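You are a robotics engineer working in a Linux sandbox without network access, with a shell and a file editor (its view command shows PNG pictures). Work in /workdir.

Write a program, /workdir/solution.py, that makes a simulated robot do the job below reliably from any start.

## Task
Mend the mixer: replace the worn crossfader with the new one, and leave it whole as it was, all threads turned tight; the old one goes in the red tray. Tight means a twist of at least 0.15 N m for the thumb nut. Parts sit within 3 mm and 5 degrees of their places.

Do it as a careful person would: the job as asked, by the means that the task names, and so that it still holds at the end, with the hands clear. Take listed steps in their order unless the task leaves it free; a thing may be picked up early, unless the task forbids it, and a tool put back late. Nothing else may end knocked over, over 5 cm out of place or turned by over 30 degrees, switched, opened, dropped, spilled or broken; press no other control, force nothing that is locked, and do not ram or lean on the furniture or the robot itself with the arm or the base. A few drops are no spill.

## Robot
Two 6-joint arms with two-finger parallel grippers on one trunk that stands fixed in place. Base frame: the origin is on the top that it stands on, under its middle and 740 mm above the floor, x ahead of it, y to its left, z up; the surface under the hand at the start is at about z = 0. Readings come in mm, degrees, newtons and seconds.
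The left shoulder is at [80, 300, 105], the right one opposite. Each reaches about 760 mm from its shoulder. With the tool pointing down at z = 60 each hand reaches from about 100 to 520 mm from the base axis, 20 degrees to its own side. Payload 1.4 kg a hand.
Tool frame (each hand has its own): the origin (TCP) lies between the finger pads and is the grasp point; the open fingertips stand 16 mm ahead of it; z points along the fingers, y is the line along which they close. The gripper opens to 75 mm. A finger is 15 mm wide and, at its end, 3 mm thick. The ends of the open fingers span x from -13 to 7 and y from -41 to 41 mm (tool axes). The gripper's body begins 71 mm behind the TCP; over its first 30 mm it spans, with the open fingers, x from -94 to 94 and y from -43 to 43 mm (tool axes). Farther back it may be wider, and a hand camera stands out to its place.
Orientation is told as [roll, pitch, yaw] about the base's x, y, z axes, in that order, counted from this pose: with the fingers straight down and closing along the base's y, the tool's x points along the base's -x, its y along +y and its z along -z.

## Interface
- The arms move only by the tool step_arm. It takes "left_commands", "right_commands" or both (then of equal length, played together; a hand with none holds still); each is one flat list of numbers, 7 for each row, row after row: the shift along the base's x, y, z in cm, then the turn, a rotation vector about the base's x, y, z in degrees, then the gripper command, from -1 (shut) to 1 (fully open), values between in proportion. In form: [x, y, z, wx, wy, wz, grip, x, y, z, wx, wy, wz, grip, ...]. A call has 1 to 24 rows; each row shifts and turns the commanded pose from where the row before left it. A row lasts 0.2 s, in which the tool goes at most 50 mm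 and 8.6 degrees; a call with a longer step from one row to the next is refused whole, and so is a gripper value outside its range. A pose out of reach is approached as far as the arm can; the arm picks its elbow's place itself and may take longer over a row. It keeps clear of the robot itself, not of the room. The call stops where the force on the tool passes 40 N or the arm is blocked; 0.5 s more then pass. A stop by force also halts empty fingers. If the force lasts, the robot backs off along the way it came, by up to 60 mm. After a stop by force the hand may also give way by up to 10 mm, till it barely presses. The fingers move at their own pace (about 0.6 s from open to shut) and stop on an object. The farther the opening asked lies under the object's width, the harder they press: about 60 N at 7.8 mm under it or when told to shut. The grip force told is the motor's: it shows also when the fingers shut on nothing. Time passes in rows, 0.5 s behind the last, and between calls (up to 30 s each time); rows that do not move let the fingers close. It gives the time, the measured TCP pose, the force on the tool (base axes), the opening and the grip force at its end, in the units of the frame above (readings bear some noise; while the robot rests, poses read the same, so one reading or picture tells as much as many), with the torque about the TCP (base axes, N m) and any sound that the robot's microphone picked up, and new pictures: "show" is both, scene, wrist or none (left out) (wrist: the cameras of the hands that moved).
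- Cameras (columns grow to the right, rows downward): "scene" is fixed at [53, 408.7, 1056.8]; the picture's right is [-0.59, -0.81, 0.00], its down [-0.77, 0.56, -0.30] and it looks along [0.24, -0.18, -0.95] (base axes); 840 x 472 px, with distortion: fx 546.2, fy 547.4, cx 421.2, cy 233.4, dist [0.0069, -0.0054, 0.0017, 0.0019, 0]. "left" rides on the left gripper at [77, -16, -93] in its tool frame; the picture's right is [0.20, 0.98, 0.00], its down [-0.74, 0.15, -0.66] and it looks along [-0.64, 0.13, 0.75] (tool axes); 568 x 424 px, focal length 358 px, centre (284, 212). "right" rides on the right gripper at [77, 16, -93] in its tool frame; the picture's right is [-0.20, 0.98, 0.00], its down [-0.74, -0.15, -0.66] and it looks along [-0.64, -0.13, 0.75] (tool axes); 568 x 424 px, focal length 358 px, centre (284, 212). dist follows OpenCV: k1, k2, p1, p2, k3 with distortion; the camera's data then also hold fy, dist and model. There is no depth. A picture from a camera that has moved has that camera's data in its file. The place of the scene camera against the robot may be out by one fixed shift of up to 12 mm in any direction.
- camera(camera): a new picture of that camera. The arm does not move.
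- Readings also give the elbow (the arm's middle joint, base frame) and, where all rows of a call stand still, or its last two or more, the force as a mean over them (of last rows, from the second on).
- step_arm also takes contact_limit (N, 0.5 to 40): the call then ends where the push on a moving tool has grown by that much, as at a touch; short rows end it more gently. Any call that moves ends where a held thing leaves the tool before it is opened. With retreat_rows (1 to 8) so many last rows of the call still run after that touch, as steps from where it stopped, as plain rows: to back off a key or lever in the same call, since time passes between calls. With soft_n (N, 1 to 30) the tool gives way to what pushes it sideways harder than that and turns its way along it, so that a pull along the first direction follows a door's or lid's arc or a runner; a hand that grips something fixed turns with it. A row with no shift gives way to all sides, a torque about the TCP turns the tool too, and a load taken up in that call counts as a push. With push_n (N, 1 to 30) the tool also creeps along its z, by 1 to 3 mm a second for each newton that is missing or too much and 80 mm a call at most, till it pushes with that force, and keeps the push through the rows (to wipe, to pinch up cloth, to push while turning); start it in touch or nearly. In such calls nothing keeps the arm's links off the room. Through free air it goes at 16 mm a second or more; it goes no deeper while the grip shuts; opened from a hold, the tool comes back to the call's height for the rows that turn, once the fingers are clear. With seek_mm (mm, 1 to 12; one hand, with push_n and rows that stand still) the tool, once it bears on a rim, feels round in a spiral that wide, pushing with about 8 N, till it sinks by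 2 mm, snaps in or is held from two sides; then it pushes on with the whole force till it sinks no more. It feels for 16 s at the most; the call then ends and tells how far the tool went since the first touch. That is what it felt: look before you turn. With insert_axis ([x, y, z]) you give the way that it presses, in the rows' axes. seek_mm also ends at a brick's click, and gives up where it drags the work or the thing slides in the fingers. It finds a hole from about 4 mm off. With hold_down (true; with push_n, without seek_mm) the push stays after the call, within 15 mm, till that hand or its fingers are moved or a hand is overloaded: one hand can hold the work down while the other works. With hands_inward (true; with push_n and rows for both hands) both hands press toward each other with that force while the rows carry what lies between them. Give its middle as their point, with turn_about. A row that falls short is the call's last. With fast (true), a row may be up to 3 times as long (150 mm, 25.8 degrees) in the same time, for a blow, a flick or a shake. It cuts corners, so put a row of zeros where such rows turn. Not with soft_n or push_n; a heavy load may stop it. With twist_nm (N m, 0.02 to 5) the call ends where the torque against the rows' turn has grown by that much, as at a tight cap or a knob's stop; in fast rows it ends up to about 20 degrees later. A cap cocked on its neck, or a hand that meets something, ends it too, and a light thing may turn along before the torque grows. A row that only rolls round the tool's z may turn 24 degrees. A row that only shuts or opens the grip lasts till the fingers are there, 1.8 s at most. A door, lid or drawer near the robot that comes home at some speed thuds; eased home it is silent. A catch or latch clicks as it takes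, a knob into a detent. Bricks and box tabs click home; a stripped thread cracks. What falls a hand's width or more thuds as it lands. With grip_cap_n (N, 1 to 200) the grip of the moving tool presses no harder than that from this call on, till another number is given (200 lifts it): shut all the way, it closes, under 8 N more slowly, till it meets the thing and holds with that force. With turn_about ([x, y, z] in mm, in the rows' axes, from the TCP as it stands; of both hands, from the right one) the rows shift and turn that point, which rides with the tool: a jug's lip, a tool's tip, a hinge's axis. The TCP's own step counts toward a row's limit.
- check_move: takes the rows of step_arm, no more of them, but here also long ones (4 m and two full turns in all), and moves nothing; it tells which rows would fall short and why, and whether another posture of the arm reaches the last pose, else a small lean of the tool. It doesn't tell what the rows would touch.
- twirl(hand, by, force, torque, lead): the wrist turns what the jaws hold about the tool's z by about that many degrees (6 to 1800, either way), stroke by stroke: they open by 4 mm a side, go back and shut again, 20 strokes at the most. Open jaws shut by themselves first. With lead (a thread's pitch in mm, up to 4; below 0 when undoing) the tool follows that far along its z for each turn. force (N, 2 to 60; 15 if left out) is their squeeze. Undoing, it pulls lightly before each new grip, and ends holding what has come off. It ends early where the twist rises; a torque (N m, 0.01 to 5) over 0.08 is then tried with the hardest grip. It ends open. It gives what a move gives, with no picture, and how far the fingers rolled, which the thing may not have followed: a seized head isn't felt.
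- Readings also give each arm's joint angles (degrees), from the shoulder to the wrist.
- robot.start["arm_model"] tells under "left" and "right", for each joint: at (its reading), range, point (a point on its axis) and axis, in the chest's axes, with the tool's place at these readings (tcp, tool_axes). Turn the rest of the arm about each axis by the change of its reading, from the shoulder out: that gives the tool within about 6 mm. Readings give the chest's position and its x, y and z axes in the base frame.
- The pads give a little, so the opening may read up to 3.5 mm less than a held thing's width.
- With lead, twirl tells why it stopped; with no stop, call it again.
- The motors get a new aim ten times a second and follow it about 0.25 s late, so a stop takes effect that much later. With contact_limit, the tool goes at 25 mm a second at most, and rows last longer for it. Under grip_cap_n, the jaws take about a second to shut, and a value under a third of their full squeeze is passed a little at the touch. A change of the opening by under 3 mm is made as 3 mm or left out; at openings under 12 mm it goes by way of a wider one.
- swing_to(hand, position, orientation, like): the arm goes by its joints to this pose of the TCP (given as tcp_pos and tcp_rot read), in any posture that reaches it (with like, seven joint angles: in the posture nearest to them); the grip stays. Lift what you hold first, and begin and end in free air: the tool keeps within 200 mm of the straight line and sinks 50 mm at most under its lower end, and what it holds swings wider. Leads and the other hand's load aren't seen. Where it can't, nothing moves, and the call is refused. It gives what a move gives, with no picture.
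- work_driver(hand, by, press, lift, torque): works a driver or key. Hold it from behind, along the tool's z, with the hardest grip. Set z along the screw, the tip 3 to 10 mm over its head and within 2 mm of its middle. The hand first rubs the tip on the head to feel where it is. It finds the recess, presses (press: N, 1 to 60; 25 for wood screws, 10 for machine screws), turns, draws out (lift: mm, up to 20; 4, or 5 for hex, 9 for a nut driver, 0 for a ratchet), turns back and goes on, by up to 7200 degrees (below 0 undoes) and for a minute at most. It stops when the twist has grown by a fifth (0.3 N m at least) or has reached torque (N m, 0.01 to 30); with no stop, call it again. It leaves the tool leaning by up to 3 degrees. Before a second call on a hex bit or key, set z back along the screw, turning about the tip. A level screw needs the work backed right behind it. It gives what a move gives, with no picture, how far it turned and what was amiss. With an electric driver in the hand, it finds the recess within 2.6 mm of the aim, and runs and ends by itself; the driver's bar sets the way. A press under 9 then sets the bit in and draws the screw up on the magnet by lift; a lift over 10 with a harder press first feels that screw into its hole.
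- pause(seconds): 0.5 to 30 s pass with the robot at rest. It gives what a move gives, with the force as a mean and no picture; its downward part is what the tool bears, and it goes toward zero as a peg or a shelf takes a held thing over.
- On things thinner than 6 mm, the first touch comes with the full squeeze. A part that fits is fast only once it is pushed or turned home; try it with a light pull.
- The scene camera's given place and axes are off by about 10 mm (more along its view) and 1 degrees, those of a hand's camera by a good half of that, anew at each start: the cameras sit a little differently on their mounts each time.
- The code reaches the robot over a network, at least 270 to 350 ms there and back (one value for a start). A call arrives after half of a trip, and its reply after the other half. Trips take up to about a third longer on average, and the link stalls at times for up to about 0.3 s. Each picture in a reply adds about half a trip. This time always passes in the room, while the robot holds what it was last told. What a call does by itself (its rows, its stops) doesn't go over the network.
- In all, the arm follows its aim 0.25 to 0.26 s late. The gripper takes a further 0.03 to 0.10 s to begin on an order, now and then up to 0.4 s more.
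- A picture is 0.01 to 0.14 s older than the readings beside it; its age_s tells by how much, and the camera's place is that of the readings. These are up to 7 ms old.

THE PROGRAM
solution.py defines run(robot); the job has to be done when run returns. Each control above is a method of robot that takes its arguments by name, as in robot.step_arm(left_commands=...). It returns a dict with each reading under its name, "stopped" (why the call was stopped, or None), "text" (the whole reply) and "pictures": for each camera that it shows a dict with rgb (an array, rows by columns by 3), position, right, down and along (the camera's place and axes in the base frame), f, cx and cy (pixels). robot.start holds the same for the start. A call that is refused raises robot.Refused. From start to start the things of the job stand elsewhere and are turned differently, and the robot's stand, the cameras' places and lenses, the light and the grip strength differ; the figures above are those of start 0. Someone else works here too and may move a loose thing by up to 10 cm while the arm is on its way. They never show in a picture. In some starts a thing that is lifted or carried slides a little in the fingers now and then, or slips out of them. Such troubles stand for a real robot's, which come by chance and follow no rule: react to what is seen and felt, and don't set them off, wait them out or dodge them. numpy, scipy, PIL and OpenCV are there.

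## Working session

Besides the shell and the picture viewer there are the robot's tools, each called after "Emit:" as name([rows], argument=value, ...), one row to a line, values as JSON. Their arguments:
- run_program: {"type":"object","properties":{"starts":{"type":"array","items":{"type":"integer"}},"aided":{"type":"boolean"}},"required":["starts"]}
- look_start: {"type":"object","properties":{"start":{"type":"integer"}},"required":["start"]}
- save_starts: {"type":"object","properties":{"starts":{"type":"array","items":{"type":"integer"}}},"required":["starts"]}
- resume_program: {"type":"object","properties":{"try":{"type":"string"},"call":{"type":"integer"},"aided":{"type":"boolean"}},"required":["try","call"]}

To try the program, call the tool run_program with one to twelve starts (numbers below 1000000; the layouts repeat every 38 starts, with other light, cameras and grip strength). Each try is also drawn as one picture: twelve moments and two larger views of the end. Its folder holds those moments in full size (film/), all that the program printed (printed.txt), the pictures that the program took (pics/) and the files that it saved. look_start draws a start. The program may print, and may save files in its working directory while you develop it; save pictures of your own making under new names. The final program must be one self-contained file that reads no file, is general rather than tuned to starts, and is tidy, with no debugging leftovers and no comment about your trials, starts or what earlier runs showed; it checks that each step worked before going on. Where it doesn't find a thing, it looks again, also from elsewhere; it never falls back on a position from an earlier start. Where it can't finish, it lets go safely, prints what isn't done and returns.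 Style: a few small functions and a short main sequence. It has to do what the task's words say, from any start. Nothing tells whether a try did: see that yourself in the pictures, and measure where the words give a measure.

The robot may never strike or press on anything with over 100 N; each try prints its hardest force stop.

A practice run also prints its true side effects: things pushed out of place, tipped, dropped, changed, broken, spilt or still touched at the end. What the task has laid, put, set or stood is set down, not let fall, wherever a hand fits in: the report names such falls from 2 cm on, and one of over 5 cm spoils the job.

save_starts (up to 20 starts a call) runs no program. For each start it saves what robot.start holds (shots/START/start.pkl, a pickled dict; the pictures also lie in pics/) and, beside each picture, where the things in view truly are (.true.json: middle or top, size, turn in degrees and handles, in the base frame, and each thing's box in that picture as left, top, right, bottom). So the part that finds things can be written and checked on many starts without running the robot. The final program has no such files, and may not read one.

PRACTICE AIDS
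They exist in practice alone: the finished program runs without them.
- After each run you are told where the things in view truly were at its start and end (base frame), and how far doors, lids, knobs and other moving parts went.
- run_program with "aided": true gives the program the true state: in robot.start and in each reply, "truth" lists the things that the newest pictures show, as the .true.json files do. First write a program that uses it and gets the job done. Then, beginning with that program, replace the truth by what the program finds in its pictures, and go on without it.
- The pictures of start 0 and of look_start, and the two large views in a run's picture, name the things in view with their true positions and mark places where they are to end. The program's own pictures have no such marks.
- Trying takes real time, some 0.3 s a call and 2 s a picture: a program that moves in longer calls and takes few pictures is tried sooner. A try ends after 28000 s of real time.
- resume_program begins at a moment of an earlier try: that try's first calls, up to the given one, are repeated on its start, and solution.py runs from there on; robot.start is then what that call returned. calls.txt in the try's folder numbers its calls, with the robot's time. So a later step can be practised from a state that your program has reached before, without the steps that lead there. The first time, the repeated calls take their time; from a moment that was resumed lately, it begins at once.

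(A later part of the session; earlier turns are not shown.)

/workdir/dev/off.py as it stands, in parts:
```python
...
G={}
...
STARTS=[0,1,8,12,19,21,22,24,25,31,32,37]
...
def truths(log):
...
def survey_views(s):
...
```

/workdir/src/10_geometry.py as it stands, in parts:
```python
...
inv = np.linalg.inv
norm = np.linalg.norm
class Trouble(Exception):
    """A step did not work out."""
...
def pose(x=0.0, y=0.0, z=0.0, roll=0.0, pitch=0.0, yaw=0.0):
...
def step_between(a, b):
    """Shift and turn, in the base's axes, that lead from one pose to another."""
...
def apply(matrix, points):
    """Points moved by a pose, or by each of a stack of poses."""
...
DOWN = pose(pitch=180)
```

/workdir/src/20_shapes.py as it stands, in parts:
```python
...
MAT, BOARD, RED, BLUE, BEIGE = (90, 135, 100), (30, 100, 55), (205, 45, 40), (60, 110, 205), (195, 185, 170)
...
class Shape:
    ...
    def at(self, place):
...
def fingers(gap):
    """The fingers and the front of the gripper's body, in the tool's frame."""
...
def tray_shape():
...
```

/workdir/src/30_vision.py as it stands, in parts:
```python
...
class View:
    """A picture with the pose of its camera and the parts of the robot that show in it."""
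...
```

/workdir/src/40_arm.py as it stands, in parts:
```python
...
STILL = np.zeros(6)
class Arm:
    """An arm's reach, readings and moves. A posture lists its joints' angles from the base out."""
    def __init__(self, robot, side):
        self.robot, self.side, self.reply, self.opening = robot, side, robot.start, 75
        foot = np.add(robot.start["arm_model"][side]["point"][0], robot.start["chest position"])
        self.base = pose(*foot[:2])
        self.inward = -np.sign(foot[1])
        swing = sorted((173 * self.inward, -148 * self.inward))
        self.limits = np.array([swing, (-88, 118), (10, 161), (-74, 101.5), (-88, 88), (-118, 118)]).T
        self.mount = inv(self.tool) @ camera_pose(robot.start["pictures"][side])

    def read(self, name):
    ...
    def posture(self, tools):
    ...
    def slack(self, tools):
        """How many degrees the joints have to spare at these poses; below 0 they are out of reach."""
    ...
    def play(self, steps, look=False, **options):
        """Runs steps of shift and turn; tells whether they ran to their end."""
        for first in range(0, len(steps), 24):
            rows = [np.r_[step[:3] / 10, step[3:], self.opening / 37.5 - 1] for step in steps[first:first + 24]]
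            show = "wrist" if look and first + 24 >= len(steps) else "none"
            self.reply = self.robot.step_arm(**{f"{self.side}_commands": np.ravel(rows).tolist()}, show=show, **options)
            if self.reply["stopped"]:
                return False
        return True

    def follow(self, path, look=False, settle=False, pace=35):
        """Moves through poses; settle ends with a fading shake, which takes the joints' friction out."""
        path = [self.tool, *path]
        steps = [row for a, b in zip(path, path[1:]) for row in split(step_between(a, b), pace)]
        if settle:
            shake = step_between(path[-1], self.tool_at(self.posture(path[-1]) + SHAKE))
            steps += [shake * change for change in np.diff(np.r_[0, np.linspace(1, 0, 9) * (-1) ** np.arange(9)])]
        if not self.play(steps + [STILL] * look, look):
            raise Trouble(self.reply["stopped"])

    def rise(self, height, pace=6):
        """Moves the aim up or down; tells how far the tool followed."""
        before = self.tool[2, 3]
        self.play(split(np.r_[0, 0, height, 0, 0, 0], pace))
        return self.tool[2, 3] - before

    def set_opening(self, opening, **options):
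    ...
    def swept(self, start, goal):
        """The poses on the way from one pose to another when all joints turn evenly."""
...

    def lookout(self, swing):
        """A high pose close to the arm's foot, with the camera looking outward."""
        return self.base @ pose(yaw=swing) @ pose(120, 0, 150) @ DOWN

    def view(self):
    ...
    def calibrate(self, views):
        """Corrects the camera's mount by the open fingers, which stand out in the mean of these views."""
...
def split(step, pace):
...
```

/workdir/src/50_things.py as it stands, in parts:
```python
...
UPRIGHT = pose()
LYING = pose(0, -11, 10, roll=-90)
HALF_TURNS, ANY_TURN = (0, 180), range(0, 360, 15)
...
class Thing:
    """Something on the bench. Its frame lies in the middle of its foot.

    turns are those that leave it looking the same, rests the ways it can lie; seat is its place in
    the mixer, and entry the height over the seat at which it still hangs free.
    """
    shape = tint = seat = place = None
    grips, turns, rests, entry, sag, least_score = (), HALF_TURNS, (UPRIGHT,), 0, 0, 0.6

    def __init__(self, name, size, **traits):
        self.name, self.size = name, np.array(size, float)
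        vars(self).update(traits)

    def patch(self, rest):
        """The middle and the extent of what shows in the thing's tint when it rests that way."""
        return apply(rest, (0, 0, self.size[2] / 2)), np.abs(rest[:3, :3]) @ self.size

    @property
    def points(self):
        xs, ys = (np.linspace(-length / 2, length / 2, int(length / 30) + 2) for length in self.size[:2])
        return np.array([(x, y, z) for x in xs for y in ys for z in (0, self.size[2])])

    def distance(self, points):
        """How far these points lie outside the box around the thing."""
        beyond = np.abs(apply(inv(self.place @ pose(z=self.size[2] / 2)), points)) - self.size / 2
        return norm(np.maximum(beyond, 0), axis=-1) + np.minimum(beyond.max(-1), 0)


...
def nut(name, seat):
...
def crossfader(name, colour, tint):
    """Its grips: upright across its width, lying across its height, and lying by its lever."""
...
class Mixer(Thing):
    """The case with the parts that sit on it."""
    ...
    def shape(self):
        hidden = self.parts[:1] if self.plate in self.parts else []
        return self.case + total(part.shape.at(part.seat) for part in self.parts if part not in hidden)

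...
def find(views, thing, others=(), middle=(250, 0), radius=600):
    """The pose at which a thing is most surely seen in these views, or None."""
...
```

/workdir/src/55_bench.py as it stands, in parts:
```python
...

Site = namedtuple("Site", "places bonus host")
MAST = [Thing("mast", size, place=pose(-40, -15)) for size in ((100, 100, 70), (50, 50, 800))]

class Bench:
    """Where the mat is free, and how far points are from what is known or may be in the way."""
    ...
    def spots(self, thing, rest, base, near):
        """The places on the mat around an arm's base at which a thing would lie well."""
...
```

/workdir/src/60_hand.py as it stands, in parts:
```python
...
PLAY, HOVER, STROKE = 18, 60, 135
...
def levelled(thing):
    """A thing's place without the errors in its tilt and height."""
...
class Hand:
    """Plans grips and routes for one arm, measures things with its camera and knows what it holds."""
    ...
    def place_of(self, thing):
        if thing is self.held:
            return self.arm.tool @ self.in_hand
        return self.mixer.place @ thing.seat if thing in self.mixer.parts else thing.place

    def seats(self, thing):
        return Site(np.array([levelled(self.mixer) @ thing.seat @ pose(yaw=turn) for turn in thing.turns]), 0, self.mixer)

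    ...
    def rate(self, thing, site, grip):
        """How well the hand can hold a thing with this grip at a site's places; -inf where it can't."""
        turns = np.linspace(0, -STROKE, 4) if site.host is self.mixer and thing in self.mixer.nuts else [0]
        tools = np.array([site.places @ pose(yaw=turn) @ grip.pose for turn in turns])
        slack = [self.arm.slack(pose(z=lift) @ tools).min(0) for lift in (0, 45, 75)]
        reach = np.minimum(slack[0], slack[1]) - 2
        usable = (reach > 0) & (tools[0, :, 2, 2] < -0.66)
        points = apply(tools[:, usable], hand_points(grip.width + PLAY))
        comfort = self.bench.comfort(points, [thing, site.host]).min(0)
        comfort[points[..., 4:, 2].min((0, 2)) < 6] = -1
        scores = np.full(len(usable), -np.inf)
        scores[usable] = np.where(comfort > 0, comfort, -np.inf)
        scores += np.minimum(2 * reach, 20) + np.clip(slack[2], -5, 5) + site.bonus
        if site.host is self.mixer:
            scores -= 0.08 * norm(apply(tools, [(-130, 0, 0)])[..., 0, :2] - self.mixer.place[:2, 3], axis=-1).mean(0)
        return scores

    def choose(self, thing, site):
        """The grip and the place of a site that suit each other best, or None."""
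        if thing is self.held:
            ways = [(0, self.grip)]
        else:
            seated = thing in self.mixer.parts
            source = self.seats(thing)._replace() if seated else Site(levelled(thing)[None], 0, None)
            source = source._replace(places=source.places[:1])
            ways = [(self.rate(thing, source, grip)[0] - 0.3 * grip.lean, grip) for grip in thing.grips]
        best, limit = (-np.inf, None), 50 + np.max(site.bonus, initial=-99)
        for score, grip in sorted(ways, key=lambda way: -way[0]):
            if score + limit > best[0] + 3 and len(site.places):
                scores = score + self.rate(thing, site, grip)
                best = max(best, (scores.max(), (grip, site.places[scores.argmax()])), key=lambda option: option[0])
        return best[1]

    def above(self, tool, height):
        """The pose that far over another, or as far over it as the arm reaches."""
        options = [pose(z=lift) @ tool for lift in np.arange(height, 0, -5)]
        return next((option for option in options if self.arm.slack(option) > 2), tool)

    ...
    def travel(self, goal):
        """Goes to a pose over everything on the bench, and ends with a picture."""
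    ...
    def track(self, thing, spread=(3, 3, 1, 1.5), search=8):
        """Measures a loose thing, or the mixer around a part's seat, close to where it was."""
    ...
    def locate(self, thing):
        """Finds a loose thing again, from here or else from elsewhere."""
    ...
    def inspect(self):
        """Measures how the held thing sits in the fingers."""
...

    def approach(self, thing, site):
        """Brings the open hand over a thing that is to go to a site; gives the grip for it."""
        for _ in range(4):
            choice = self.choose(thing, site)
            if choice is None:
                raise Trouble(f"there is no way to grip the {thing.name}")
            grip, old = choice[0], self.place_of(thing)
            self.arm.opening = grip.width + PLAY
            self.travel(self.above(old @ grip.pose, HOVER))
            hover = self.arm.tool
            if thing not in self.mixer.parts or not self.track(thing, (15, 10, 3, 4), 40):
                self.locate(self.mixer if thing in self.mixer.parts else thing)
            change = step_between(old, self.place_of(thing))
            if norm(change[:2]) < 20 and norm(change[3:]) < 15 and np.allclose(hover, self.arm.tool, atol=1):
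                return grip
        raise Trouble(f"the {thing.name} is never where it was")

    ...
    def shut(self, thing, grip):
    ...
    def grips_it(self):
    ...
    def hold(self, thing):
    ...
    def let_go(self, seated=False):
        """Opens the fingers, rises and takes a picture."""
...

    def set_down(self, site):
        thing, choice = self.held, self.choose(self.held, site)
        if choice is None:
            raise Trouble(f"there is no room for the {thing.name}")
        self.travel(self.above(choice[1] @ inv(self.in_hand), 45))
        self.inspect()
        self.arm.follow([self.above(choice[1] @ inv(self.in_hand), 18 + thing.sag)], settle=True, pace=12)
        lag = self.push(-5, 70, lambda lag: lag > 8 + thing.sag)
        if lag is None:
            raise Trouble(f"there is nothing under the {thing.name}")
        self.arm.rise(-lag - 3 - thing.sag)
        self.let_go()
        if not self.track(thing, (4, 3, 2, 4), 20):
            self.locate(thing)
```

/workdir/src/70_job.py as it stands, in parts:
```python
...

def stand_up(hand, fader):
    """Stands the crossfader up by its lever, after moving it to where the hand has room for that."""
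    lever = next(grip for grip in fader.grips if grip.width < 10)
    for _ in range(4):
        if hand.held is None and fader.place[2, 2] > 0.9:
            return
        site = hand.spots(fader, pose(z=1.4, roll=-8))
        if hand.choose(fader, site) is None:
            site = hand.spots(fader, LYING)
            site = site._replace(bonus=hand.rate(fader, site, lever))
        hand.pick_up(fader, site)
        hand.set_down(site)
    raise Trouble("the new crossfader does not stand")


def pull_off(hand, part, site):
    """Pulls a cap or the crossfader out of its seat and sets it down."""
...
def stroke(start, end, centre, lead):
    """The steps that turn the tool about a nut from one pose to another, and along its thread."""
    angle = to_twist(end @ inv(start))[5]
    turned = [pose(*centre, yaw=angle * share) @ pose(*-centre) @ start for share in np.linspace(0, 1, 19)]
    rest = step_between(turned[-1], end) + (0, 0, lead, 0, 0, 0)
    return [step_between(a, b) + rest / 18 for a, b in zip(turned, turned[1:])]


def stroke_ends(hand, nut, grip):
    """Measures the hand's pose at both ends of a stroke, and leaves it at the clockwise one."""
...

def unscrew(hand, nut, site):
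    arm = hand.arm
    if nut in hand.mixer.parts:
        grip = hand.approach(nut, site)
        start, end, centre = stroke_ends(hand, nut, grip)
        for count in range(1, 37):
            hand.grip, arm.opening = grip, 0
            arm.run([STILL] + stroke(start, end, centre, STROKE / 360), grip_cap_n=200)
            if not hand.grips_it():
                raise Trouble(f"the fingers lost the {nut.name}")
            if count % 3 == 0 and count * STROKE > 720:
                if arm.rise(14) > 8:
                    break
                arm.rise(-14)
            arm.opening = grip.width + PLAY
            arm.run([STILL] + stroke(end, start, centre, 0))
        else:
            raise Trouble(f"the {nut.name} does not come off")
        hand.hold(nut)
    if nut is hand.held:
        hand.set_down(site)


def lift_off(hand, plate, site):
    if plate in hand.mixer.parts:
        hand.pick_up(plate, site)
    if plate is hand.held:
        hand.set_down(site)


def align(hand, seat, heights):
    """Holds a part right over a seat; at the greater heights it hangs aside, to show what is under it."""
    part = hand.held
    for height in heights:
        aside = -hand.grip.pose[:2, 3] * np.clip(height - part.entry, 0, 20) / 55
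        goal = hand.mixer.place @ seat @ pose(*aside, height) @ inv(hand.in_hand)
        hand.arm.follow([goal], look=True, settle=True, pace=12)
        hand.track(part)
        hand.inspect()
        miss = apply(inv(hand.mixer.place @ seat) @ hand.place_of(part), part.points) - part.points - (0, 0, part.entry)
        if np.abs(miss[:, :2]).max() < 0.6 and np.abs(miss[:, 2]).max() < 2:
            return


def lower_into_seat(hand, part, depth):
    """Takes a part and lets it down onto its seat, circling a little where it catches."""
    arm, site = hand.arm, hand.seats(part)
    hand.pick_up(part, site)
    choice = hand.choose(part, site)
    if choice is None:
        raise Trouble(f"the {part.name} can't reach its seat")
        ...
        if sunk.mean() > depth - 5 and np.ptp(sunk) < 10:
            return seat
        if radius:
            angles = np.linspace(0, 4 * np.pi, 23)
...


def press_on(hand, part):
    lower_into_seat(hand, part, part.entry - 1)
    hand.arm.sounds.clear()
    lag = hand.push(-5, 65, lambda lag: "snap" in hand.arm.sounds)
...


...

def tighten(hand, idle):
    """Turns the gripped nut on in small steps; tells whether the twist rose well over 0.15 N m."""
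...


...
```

```bash
cd /workdir; python3 - <<'E'
def sub(p,*pairs):
    s=open(p).read()
    for a,b in pairs:
        assert s.count(a)==1,(p,a,s.count(a))
        s=s.replace(a,b)
    open(p,'w').write(s)
sub('src/40_arm.py',
("self.robot, self.side, self.reply, self.opening = robot, side, robot.start, 75","self.robot, self.side, self.reply, self.opening, self.sounds = robot, side, robot.start, 75, \"\""),
('''            if self.reply["stopped"]:
                return False
        return True
''','''            self.sounds += str(self.reply.get("heard"))
            if self.reply["stopped"]:
                return False
        return True

    def run(self, steps, look=False, **options):
        if not self.play(steps, look, **options):
            raise Trouble(self.reply["stopped"])
'''),
('''        if not self.play(steps + [STILL] * look, look):
            raise Trouble(self.reply["stopped"])
''','''        self.run(steps + [STILL] * look, look)
'''),
("self.play(split(np.r_[0, 0, height, 0, 0, 0], pace))","self.run(split(np.r_[0, 0, height, 0, 0, 0], pace))"),
('''    def lookout(self, swing):
        """A high pose close to the arm's foot, with the camera looking outward."""
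        return self.base @ pose(yaw=swing) @ pose(120, 0, 150) @ DOWN
''','''    def bearing(self, point):
        x, y, _ = apply(inv(self.base), point)
        return np.degrees(np.arctan2(y, x)), np.hypot(x, y)

    def lookout(self, swing, radius=120):
        """A high pose near the arm's foot, with the camera looking outward."""
        return self.base @ pose(yaw=np.clip(swing, *self.limits[:, 0] * 0.95)) @ pose(radius, 0, 150) @ DOWN

    def scan(self, swings):
        """The views from lookouts at these swings toward the other arm."""
        views = []
        for swing in swings:
            self.follow(self.swept(self.tool, self.lookout(swing * self.inward)), look=True)
            views.append(self.view())
        return views
'''))
sub('src/50_things.py',
("grips, turns, rests, entry, sag, least_score = (), HALF_TURNS, (UPRIGHT,), 0, 0, 0.6","grips, turns, rests, entry, sag, raised, least_score = (), HALF_TURNS, (UPRIGHT,), 0, 0, 0, 0.6"),
("part.shape.at(part.seat) for part","part.shape.at(pose(z=part.raised) @ part.seat) for part"))
sub('src/55_bench.py',('''Site = namedtuple("Site", "places bonus host")
''','''class Site(namedtuple("Site", "places bonus host")):
    """Places to choose from, in the frame of the thing that hosts them, if any."""

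    @property
    def frame(self):
        return self.host.place if self.host else UPRIGHT


'''))
sub('src/60_hand.py',
("return self.mixer.place @ thing.seat if thing","return self.mixer.place @ pose(z=thing.raised) @ thing.seat if thing"),
("np.array([levelled(self.mixer) @ thing.seat @ pose(yaw=turn) for turn in thing.turns])","np.array([thing.seat @ pose(yaw=turn) for turn in thing.turns])"),
("        tools = np.array([site.places @ pose(yaw=turn) @ grip.pose for turn in turns])","        places = levelled(site.host) @ site.places if site.host else site.places\n        tools = np.array([places @ pose(yaw=turn) @ grip.pose for turn in turns])"),
('''            seated = thing in self.mixer.parts
            source = self.seats(thing)._replace() if seated else Site(levelled(thing)[None], 0, None)
            source = source._replace(places=source.places[:1])
''','''            source = Site(thing.seat[None], 0, self.mixer) if thing in self.mixer.parts else Site(levelled(thing)[None], 0, None)
'''),
('''        thing, choice = self.held, self.choose(self.held, site)
        if choice is None:
            raise Trouble(f"there is no room for the {thing.name}")
        self.travel(self.above(choice[1] @ inv(self.in_hand), 45))
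        self.inspect()
        self.arm.follow([self.above(choice[1] @ inv(self.in_hand), 18 + thing.sag)], settle=True, pace=12)
''','''        thing, place = self.held, self.carry(site)
        self.arm.follow([self.above(site.frame @ place @ inv(self.in_hand), 18 + thing.sag)], settle=True, pace=12)
'''),
('''    def set_down(self, site):''','''    def carry(self, site):
        """Brings the held thing over the best of a site's places, and gives that place."""
        for _ in range(4):
            place, old = self.plan(self.held, site)[1], site.frame
            self.travel(self.above(old @ place @ inv(self.in_hand), 50))
            self.inspect()
            if not site.host or self.held is self.mixer.plate or self.confirm(self.held if site.host is self.mixer else site.host):
                return place
        raise Trouble(f"the {site.host.name} is never where it was")

    def set_down(self, site):'''),
('''            choice = self.choose(thing, site)
            if choice is None:
                raise Trouble(f"there is no way to grip the {thing.name}")
            grip, old = choice[0], self.place_of(thing)
            self.arm.opening = grip.width + PLAY
            self.travel(self.above(old @ grip.pose, HOVER))
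            hover = self.arm.tool
            if thing not in self.mixer.parts or not self.track(thing, (15, 10, 3, 4), 40):
                self.locate(self.mixer if thing in self.mixer.parts else thing)
            change = step_between(old, self.place_of(thing))
            if norm(change[:2]) < 20 and norm(change[3:]) < 15 and np.allclose(hover, self.arm.tool, atol=1):
                return grip
''','''            grip = self.plan(thing, site)[0]
            self.arm.opening = grip.width + PLAY
            self.travel(self.above(self.place_of(thing) @ grip.pose, HOVER))
            if self.confirm(thing):
                return grip
'''),
('''    def approach(self, thing, site):''','''    def confirm(self, thing):
        """Measures a loose thing or a part's seat anew; tells whether it is about where it was."""
        subject = thing if thing in self.bench.things else self.mixer
        old, tool = subject.place, self.arm.tool
        if subject is thing or not self.track(thing, (15, 10, 3, 4), 40):
            self.locate(subject)
        change = step_between(old, subject.place)
        return norm(change[:2]) < 20 and norm(change[3:]) < 15 and norm(self.arm.tool - tool) < 2

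    def approach(self, thing, site):'''),
('''    def above(self, tool, height):''','''    def plan(self, thing, site):
        choice = self.choose(thing, site)
        if choice is None:
            raise Trouble(f"there is no way to move the {thing.name}")
        return choice

    def above(self, tool, height):'''),
('''    def set_down(self, site):''','''    def recover(self):
        """Gets clear after a step went wrong, and looks for what has left the fingers."""
        lost = self.held
        self.arm.play([STILL])
        if lost and self.grips_it():
            self.arm.follow([self.above(self.arm.tool, 30)], pace=8)
            return
        self.let_go()
        if lost:
            lost.place = levelled(lost)
            self.locate(lost)

    def set_down(self, site):'''))
s=open('src/70_job.py').read()
a=s.index('def unscrew'); b=s.index('def lift_off')
s=s[:a]+'''def unscrew(hand, nut, site):
    arm = hand.arm
    if nut in hand.mixer.parts:
        grip = hand.approach(nut, site)
        start, end, centre = stroke_ends(hand, nut, grip)
        for count in range(1, 37):
            hand.grip, arm.opening, lead = grip, 0, min(LEAD, THREAD - nut.raised)
            arm.run([STILL] + stroke(start, end, centre, lead), grip_cap_n=200)
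            nut.raised += lead
            if not hand.grips_it():
                raise Trouble(f"the fingers lost the {nut.name}")
            if lead < LEAD and count % 2:
                if arm.rise(14) > 8:
                    break
                arm.rise(-14)
            arm.opening = grip.width + PLAY
            arm.run([STILL] + stroke(end, start, centre, 0))
        else:
            raise Trouble(f"the {nut.name} does not come off")
        hand.hold(nut)
    if nut is hand.held:
        hand.set_down(site)


'''+s[b:]
a=s.index('    choice = hand.choose(part, site)'); b=s.index('    align(hand, seat')
s=s[:a]+'    seat = hand.carry(site)\n'+s[b:]
s=s.replace("hand.arm.sounds.clear()",'hand.arm.sounds = ""').replace("            return seat\n","            return\n")
a=s.index('def tighten')
s=s[:a]+'''def turned(tool, centre, angle):
    return pose(*centre, yaw=angle) @ pose(*-centre) @ tool


def tighten(arm, centre, idle):
    """Turns the gripped nut on in small steps; tells whether the twist rose well over 0.15 N m."""
    credit = 0
    for _ in range(12):
        step = step_between(arm.tool, turned(arm.tool, centre, -3))
        arm.run([step, STILL, STILL])
        credit += max(arm.read("torque")[2] - idle - 0.15, 0)
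        if credit > 0.25:
            arm.run([-step])
            return True
    return False


def screw_on(hand, nut):
    arm, idle = hand.arm, [0.05]
    if nut not in hand.mixer.parts:
        lower_into_seat(hand, nut, nut.entry - THREAD)
        centre, nut.raised = hand.place_of(nut)[:3, 3], THREAD - LEAD
        arm.run(stroke(arm.tool, turned(arm.tool, centre, -STROKE), centre, 2), grip_cap_n=25)
        hand.let_go(seated=True)
    grip = hand.approach(nut, hand.seats(nut))
    for _ in range(5):
        end, start, centre = stroke_ends(hand, nut, grip)
        for _ in range(22):
            arm.opening = grip.width + PLAY
            arm.run([STILL] + stroke(end, start, centre, 0))
            arm.opening, lead = 0, min(LEAD, nut.raised)
            if not arm.play([STILL] + stroke(start, end, centre, -lead), grip_cap_n=25, twist_nm=0.2):
                break
            nut.raised -= lead
            idle.append(arm.read("torque")[2])
        hand.shut(nut, grip)
        if tighten(arm, centre, np.median(idle)):
            nut.raised = 0
            return hand.let_go()
        arm.set_opening(grip.width + PLAY)
    raise Trouble(f"the {nut.name} does not get tight")
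'''
s=s.replace('''    turned = [pose(*centre, yaw=angle * share) @ pose(*-centre) @ start for share in np.linspace(0, 1, 19)]
    rest = step_between(turned[-1], end) + (0, 0, lead, 0, 0, 0)
    return [step_between(a, b) + rest / 18 for a, b in zip(turned, turned[1:])]''','''    arc = [turned(start, centre, angle * share) for share in np.linspace(0, 1, 19)]
    rest = step_between(arc[-1], end) + (0, 0, lead, 0, 0, 0)
    return [step_between(a, b) + rest / 18 for a, b in zip(arc, arc[1:])]''')
s=s.replace('''def stand_up(hand, fader):''','''THREAD, LEAD = 6.2, STROKE / 360


def stand_up(hand, fader):''')
open('src/70_job.py','w').write(s)
E
cat > src/80_main.py <<'E'


# ---------------------------------------------------------------- the job

def discover(robot, arms, views, thing):
    """Finds a thing in the views so far, or else in more of them."""
    for swings in ((), (60, 20, 0), (100, -20, 0)):
        if swings:
            views += [view for arm in arms for view in arm.scan(swings)] + [scene_view(robot)]
        thing.place = find(views, thing)
        if thing.place is not None:
            return thing
    raise Trouble(f"the {thing.name} is not to be seen")


def scene_view(robot):
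    return View(robot.camera(camera="scene")["pictures"]["scene"])


def survey(robot):
    """Looks round with all cameras; gives the hand that is to work, the tray and the new crossfader."""
    arms, views = [Arm(robot, "left"), Arm(robot, "right")], [View(robot.start["pictures"]["scene"])]
    for arm in arms:
        own = [arm.view(), *arm.scan((0, 80, 40))]
        arm.calibrate(own)
        views += own
    views.append(scene_view(robot))
    mixer = discover(robot, arms, views, Mixer())
    plate = apply(mixer.place, (0, -90, 0))
    arm, idle = sorted(arms, key=lambda arm: arm.bearing(plate)[1])
    views += idle.scan([0]) + arm.scan((120, 155, -114, -76, -38))
    views.append(scene_view(robot))
    tray = discover(robot, arms, views, Thing("red tray", (150, 110, 25), shape=tray_shape(), tint=RED))
    fader = discover(robot, arms, views, crossfader("new crossfader", BLUE, BLUE))
    robot_parts = [*MAST, Thing("foot", (110, 110, 150), place=arm.base), Thing("arm", (260, 120, 600), place=idle.base @ pose(70))]
    hand = Hand(arm, Bench(views, [mixer, tray, fader], robot_parts), mixer)
    swing, radius = arm.bearing(plate)
    hand.travel(arm.lookout(swing, np.clip(radius - 90, 120, 290)))
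    hand.locate(mixer)
    return hand, tray, fader


def park(hand, part, take_off):
    """Takes a part off and sets it on the mat, clear of the room that the face plate will need."""
    plate = hand.mixer.plate
    kept = Thing("room for the plate", plate.size + (20, 20, 0))
    if part is not plate:
        kept.place = hand.plan(plate, hand.spots(plate))[1]
        hand.bench.fixtures.append(kept)
    site = hand.spots(part)
    hand.bench.fixtures = [thing for thing in hand.bench.fixtures if thing is not kept]
    take_off(hand, part, site)


def scrap(hand, fader, tray):
    places = [pose(x, 0, 4, yaw=yaw) for x in (-15, 0, 15) for yaw in range(0, 360, 15)]
    places = np.array(places)
    pull_off(hand, fader, Site(places, 10 * np.abs(places[:, 0, 0]) - 0.3 * np.abs(places[:, 0, 3]), tray))


def steps_of_job(mixer, tray, new_fader):
    return [(stand_up, new_fader),
            *((park, part, pull_off) for part in mixer.caps),
            *((park, part, unscrew) for part in mixer.nuts),
            (park, mixer.plate, lift_off),
            (scrap, mixer.fader, tray),
            (press_on, new_fader),
            (lay_on, mixer.plate),
            *((screw_on, part) for part in mixer.nuts),
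            *((press_on, part) for part in mixer.caps)]


def attempt(hand, step, part, *more):
    for tries_left in (3, 2, 1, 0):
        try:
            return step(hand, part, *more)
        except Trouble as trouble:
            if not tries_left:
                raise
            print(f"{step.__name__} {part.name}: {trouble}; trying again")
            hand.recover()


def withdraw(hand):
    if hand.held and hand.grips_it():
        hand.set_down(hand.spots(hand.held))
    hand.let_go()
    hand.travel(hand.arm.lookout(0))


def run(robot):
    hand, tray, new_fader = survey(robot)
    try:
        for step in steps_of_job(hand.mixer, tray, new_fader):
            attempt(hand, *step)
        print("The mixer is mended.")
    except Trouble as trouble:
        print(f"Not done: {trouble}.")
    withdraw(hand)
E
cat > tmp/p1.py <<'E'
import sys; sys.path.insert(0,'/workdir/dev')
from off import *
def desc(h,T): 
    p=h.arm.posture(T); s,r=h.arm.bearing(T[:3,3]); return f'r{r:.0f} s{s:.0f} roll{p[5]:.0f} sl{h.arm.slack(T):.0f}'
for s in list(map(int,sys.argv[1:])) or STARTS:
    log,arms,views=survey_views(s); th=truths(log)
    mixer,tray,fader=things=[Mixer(),Thing('tray',(150,110,25),shape=tray_shape(),tint=RED),crossfader('new',BLUE,BLUE)]
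    for t,n in zip(things,('scratch mixer','red tray','new crossfader')): t.place=pose(*th[n]['centre'][:2],yaw=th[n]['yaw'])
    fader.place=fader.place@pose(yaw=180)@pose(0,-8)@LYING
    arm,idle=sorted(arms.values(),key=lambda a:a.bearing(apply(mixer.place,(0,-90,0)))[1])
    parts=[*MAST, Thing("foot", (110, 110, 150), place=arm.base), Thing("arm", (260, 120, 600), place=idle.base @ pose(70))]
    h=Hand(arm,Bench(views,things,parts),mixer); print('==',s,arm.side)
    def move(t,site,tag):
        t0=time.time(); c=h.choose(t,site)
        if c is None: print('  ',tag,t.name,'NONE',len(site.places)); return False
        g,p=c; print('  ',tag,t.name,'w',g.width,'lean',g.lean,'|',desc(h,h.place_of(t)@g.pose),'->',desc(h,site.frame@p@g.pose),(site.frame@p)[:2,3].round(),f'{time.time()-t0:.1f}s')
        (mixer.parts if t in mixer.parts else h.bench.things).remove(t)
        t.place=site.frame@p; (mixer.parts if site.host is mixer else h.bench.things).append(t); return True
    lever=next(g for g in fader.grips if g.width<10)
    if not move(fader,h.spots(fader,pose(z=1.4,roll=-8)),'up'):
        site=h.spots(fader,LYING); site=site._replace(bonus=h.rate(fader,site,lever)); move(fader,site,'shift'); move(fader,h.spots(fader,pose(z=1.4,roll=-8)),'up')
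    fader.place=levelled(fader)
    for p in mixer.caps+mixer.nuts+[mixer.plate]:
        try: park(h,p,lambda h,p,site:move(p,site,'park'))
        except Trouble as e: print('  ',e)
    G['pull_off']=lambda h,p,site:move(p,site,'scrap'); scrap(h,mixer.fader,tray)
    for p in [fader,mixer.plate]+mixer.nuts+mixer.caps:
        if p not in mixer.parts: move(p,h.seats(p),'fit')
E
python3 tmp/p1.py 0 31 37
```

```text
== 0 left
   up new NONE 8662
   shift new w 21.4 lean 0 | r186 s-6 roll34 sl37 -> r189 s-87 roll-35 sl37 [72. 92.] 0.1s
   up new w 7.8 lean 37 | r184 s-77 roll-74 sl21 -> r169 s-34 roll84 sl26 [200. 200.] 0.2s
   park left cap w 23.4 lean 20 | r399 s-35 roll34 sl34 -> r144 s-76 roll-82 sl26 [100. 160.] 0.2s
   park right cap w 23.4 lean 10 | r366 s-44 roll23 sl26 -> r221 s10 roll-33 sl41 [280. 340.] 0.2s
   park red cap w 13.5 lean 20 | r322 s-33 roll36 sl38 -> r144 s14 roll-81 sl26 [200. 340.] 0.2s
   park left nut w 23.4 lean 30 | r369 s-23 roll-79 sl25 -> r161 s-102 roll77 sl25 [ 20. 140.] 0.3s
   park right nut w 23.4 lean 0 | r272 s-47 roll-60 sl22 -> r206 s29 roll-94 sl24 [240. 400.] 0.3s
   park face plate w 11.6 lean 10 | r319 s-52 roll16 sl30 -> r424 s-75 roll-88 sl24 [140. -20.] 0.0s
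   scrap worn crossfader w 19.1 lean 0 | r326 s-34 roll-49 sl24 -> r343 s11 roll56 sl30 [396. 368.] 0.0s
   fit new NONE 2
   fit face plate w 11.6 lean 10 | r424 s-75 roll-88 sl24 -> r319 s-52 roll16 sl30 [343.  89.] 0.0s
   fit left nut w 23.4 lean 30 | r161 s-102 roll77 sl25 -> r369 s-23 roll-79 sl25 [406. 163.] 0.2s
   fit right nut w 23.4 lean 0 | r206 s29 roll-26 sl37 -> r272 s-47 roll-60 sl22 [247. 102.] 0.2s
   fit left cap w 23.4 lean 20 | r144 s-76 roll-82 sl26 -> r399 s-35 roll34 sl34 [390.  67.] 0.0s
   fit right cap w 23.4 lean 10 | r221 s10 roll-33 sl41 -> r366 s-44 roll23 sl26 [323.  42.] 0.0s
   fit red cap w 13.5 lean 20 | r144 s14 roll-81 sl26 -> r322 s-33 roll36 sl38 [332. 119.] 0.0s
== 31 left
   up new NONE 6648
   shift new NONE 6830
   up new NONE 6648
   park left cap w 23.4 lean 10 | r328 s-48 roll48 sl26 -> r201 s-96 roll-77 sl37 [ 40. 100.] 0.1s
   park right cap w 13.5 lean 0 | r278 s-57 roll-43 sl21 -> r330 s-14 roll14 sl31 [380. 220.] 0.1s
   park red cap w 13.5 lean 0 | r259 s-41 roll49 sl22 -> r260 s0 roll0 sl36 [320. 300.] 0.1s
   park left nut w 23.4 lean 10 | r326 s-31 roll-51 sl26 -> r439 s-5 roll9 sl31 [500. 260.] 0.3s
   park right nut w 23.4 lean 0 | r183 s-52 roll-36 sl21 -> r340 s0 roll13 sl29 [400. 300.] 0.4s
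   park face plate w 11.6 lean 0 | r220 s-64 roll28 sl23 -> r364 s-148 roll-67 sl30 [-160.  140.] 0.0s
   scrap worn crossfader w 19.1 lean 10 | r257 s-42 roll-31 sl35 -> r460 s-24 roll32 sl24 [482. 111.] 0.0s
   fit new NONE 2
   fit face plate w 11.6 lean 0 | r364 s-148 roll-67 sl30 -> r220 s-64 roll28 sl23 [250.  97.] 0.0s
   fit left nut w 23.4 lean 10 | r439 s-5 roll9 sl31 -> r326 s-31 roll-51 sl26 [341. 132.] 0.2s
   fit right nut w 23.4 lean 0 | r340 s0 roll13 sl29 -> r183 s-52 roll-36 sl21 [173. 156.] 0.3s
   fit left cap w 23.4 lean 10 | r201 s-96 roll-77 sl37 -> r328 s-48 roll48 sl26 [281.  56.] 0.0s
   fit right cap w 13.5 lean 0 | r330 s-14 roll14 sl31 -> r278 s-57 roll-43 sl21 [210.  66.] 0.0s
   fit red cap w 13.5 lean 0 | r260 s0 roll0 sl36 -> r259 s-41 roll49 sl22 [255. 129.] 0.0s
== 37 right
   up new w 7.8 lean 37 | r144 s128 roll-11 sl15 -> r463 s-10 roll-38 sl56 [ 520. -380.] 0.2s
   park left cap w 13.5 lean 10 | r369 s14 roll-103 sl15 -> r392 s-15 roll94 sl24 [ 440. -400.] 0.3s
   park right cap w 13.5 lean 20 | r345 s25 roll79 sl23 -> r245 s56 roll106 sl12 [ 200. -100.] 0.3s
   park red cap w 23.4 lean 30 | r420 s23 roll-88 sl23 -> r173 s57 roll-43 sl29 [ 160. -160.] 0.3s
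   park left nut w 23.4 lean 30 | r464 s11 roll-75 sl16 -> r176 s-29 roll-88 sl30 [ 220. -380.] 0.4s
   park right nut w 23.4 lean 30 | r418 s33 roll-68 sl27 -> r257 s-34 roll-71 sl41 [ 280. -440.] 0.4s
   park face plate w 11.6 lean 10 | r363 s34 roll-4 sl28 -> r428 s158 roll36 sl17 [-260.  -80.] 0.0s
   scrap worn crossfader w 19.1 lean 20 | r421 s23 roll76 sl22 -> r443 s-37 roll-14 sl45 [ 417. -571.] 0.0s
   fit new w 19.1 lean 10 | r465 s-10 roll49 sl22 -> r422 s22 roll72 sl19 [ 452. -143.] 0.0s
   fit face plate w 11.6 lean 10 | r428 s158 roll36 sl17 -> r363 s34 roll-4 sl28 [ 427. -163.] 0.0s
   fit left nut w 23.4 lean 30 | r178 s-29 roll-105 sl13 -> r464 s11 roll-75 sl16 [ 516. -201.] 0.2s
   fit right nut w 23.4 lean 30 | r257 s-34 roll-71 sl41 -> r418 s33 roll-68 sl27 [412. -67.] 0.2s
   fit left cap w 13.5 lean 10 | r392 s-15 roll94 sl24 -> r369 s14 roll-103 sl15 [ 420. -214.] 0.0s
   fit right cap w 13.5 lean 20 | r245 s56 roll106 sl12 -> r345 s25 roll79 sl23 [ 376. -157.] 0.0s
   fit red cap w 23.4 lean 30 | r173 s57 roll-43 sl29 -> r420 s23 roll-88 sl23 [ 452. -143.] 0.0s
```

```bash
cd /workdir && cat build.sh && wc -l src/*.py dev/*.py && ls runs | tail -30
```

```text
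cd /workdir; cat src/*.py > solution.py; for t in "$@"; do cat dev/$t.py >> solution.py; done
   67 src/10_geometry.py
  135 src/20_shapes.py
  221 src/30_vision.py
  127 src/40_arm.py
  141 src/50_things.py
   61 src/55_bench.py
  252 src/60_hand.py
  173 src/70_job.py
   99 src/80_main.py
   73 dev/arm0.py
   31 dev/base.py
   22 dev/e1.py
   34 dev/e10.py
   40 dev/e11.py
   23 dev/e12.py
   39 dev/e13.py
   36 dev/e2.py
   17 dev/e3.py
   28 dev/e4.py
   16 dev/e5.py
   35 dev/e6.py
   19 dev/e7.py
   44 dev/e8.py
   14 dev/e9.py
   29 dev/kin.py
   54 dev/model0.py
   22 dev/off.py
   18 dev/t_survey.py
   65 dev/vis.py
   48 dev/x0.py
 1983 total
002_start1
004_start0
005_start2
006_start13
006_start2
006_start6
007_start2
008_start2
009_start2
010_start2
011_start2
012_start2
013_start2
014_start2
015_start2
016_start2
017_start2
018_start0
018_start1
018_start12
018_start19
018_start21
018_start22
018_start24
018_start25
018_start31
018_start32
018_start37
018_start8
```

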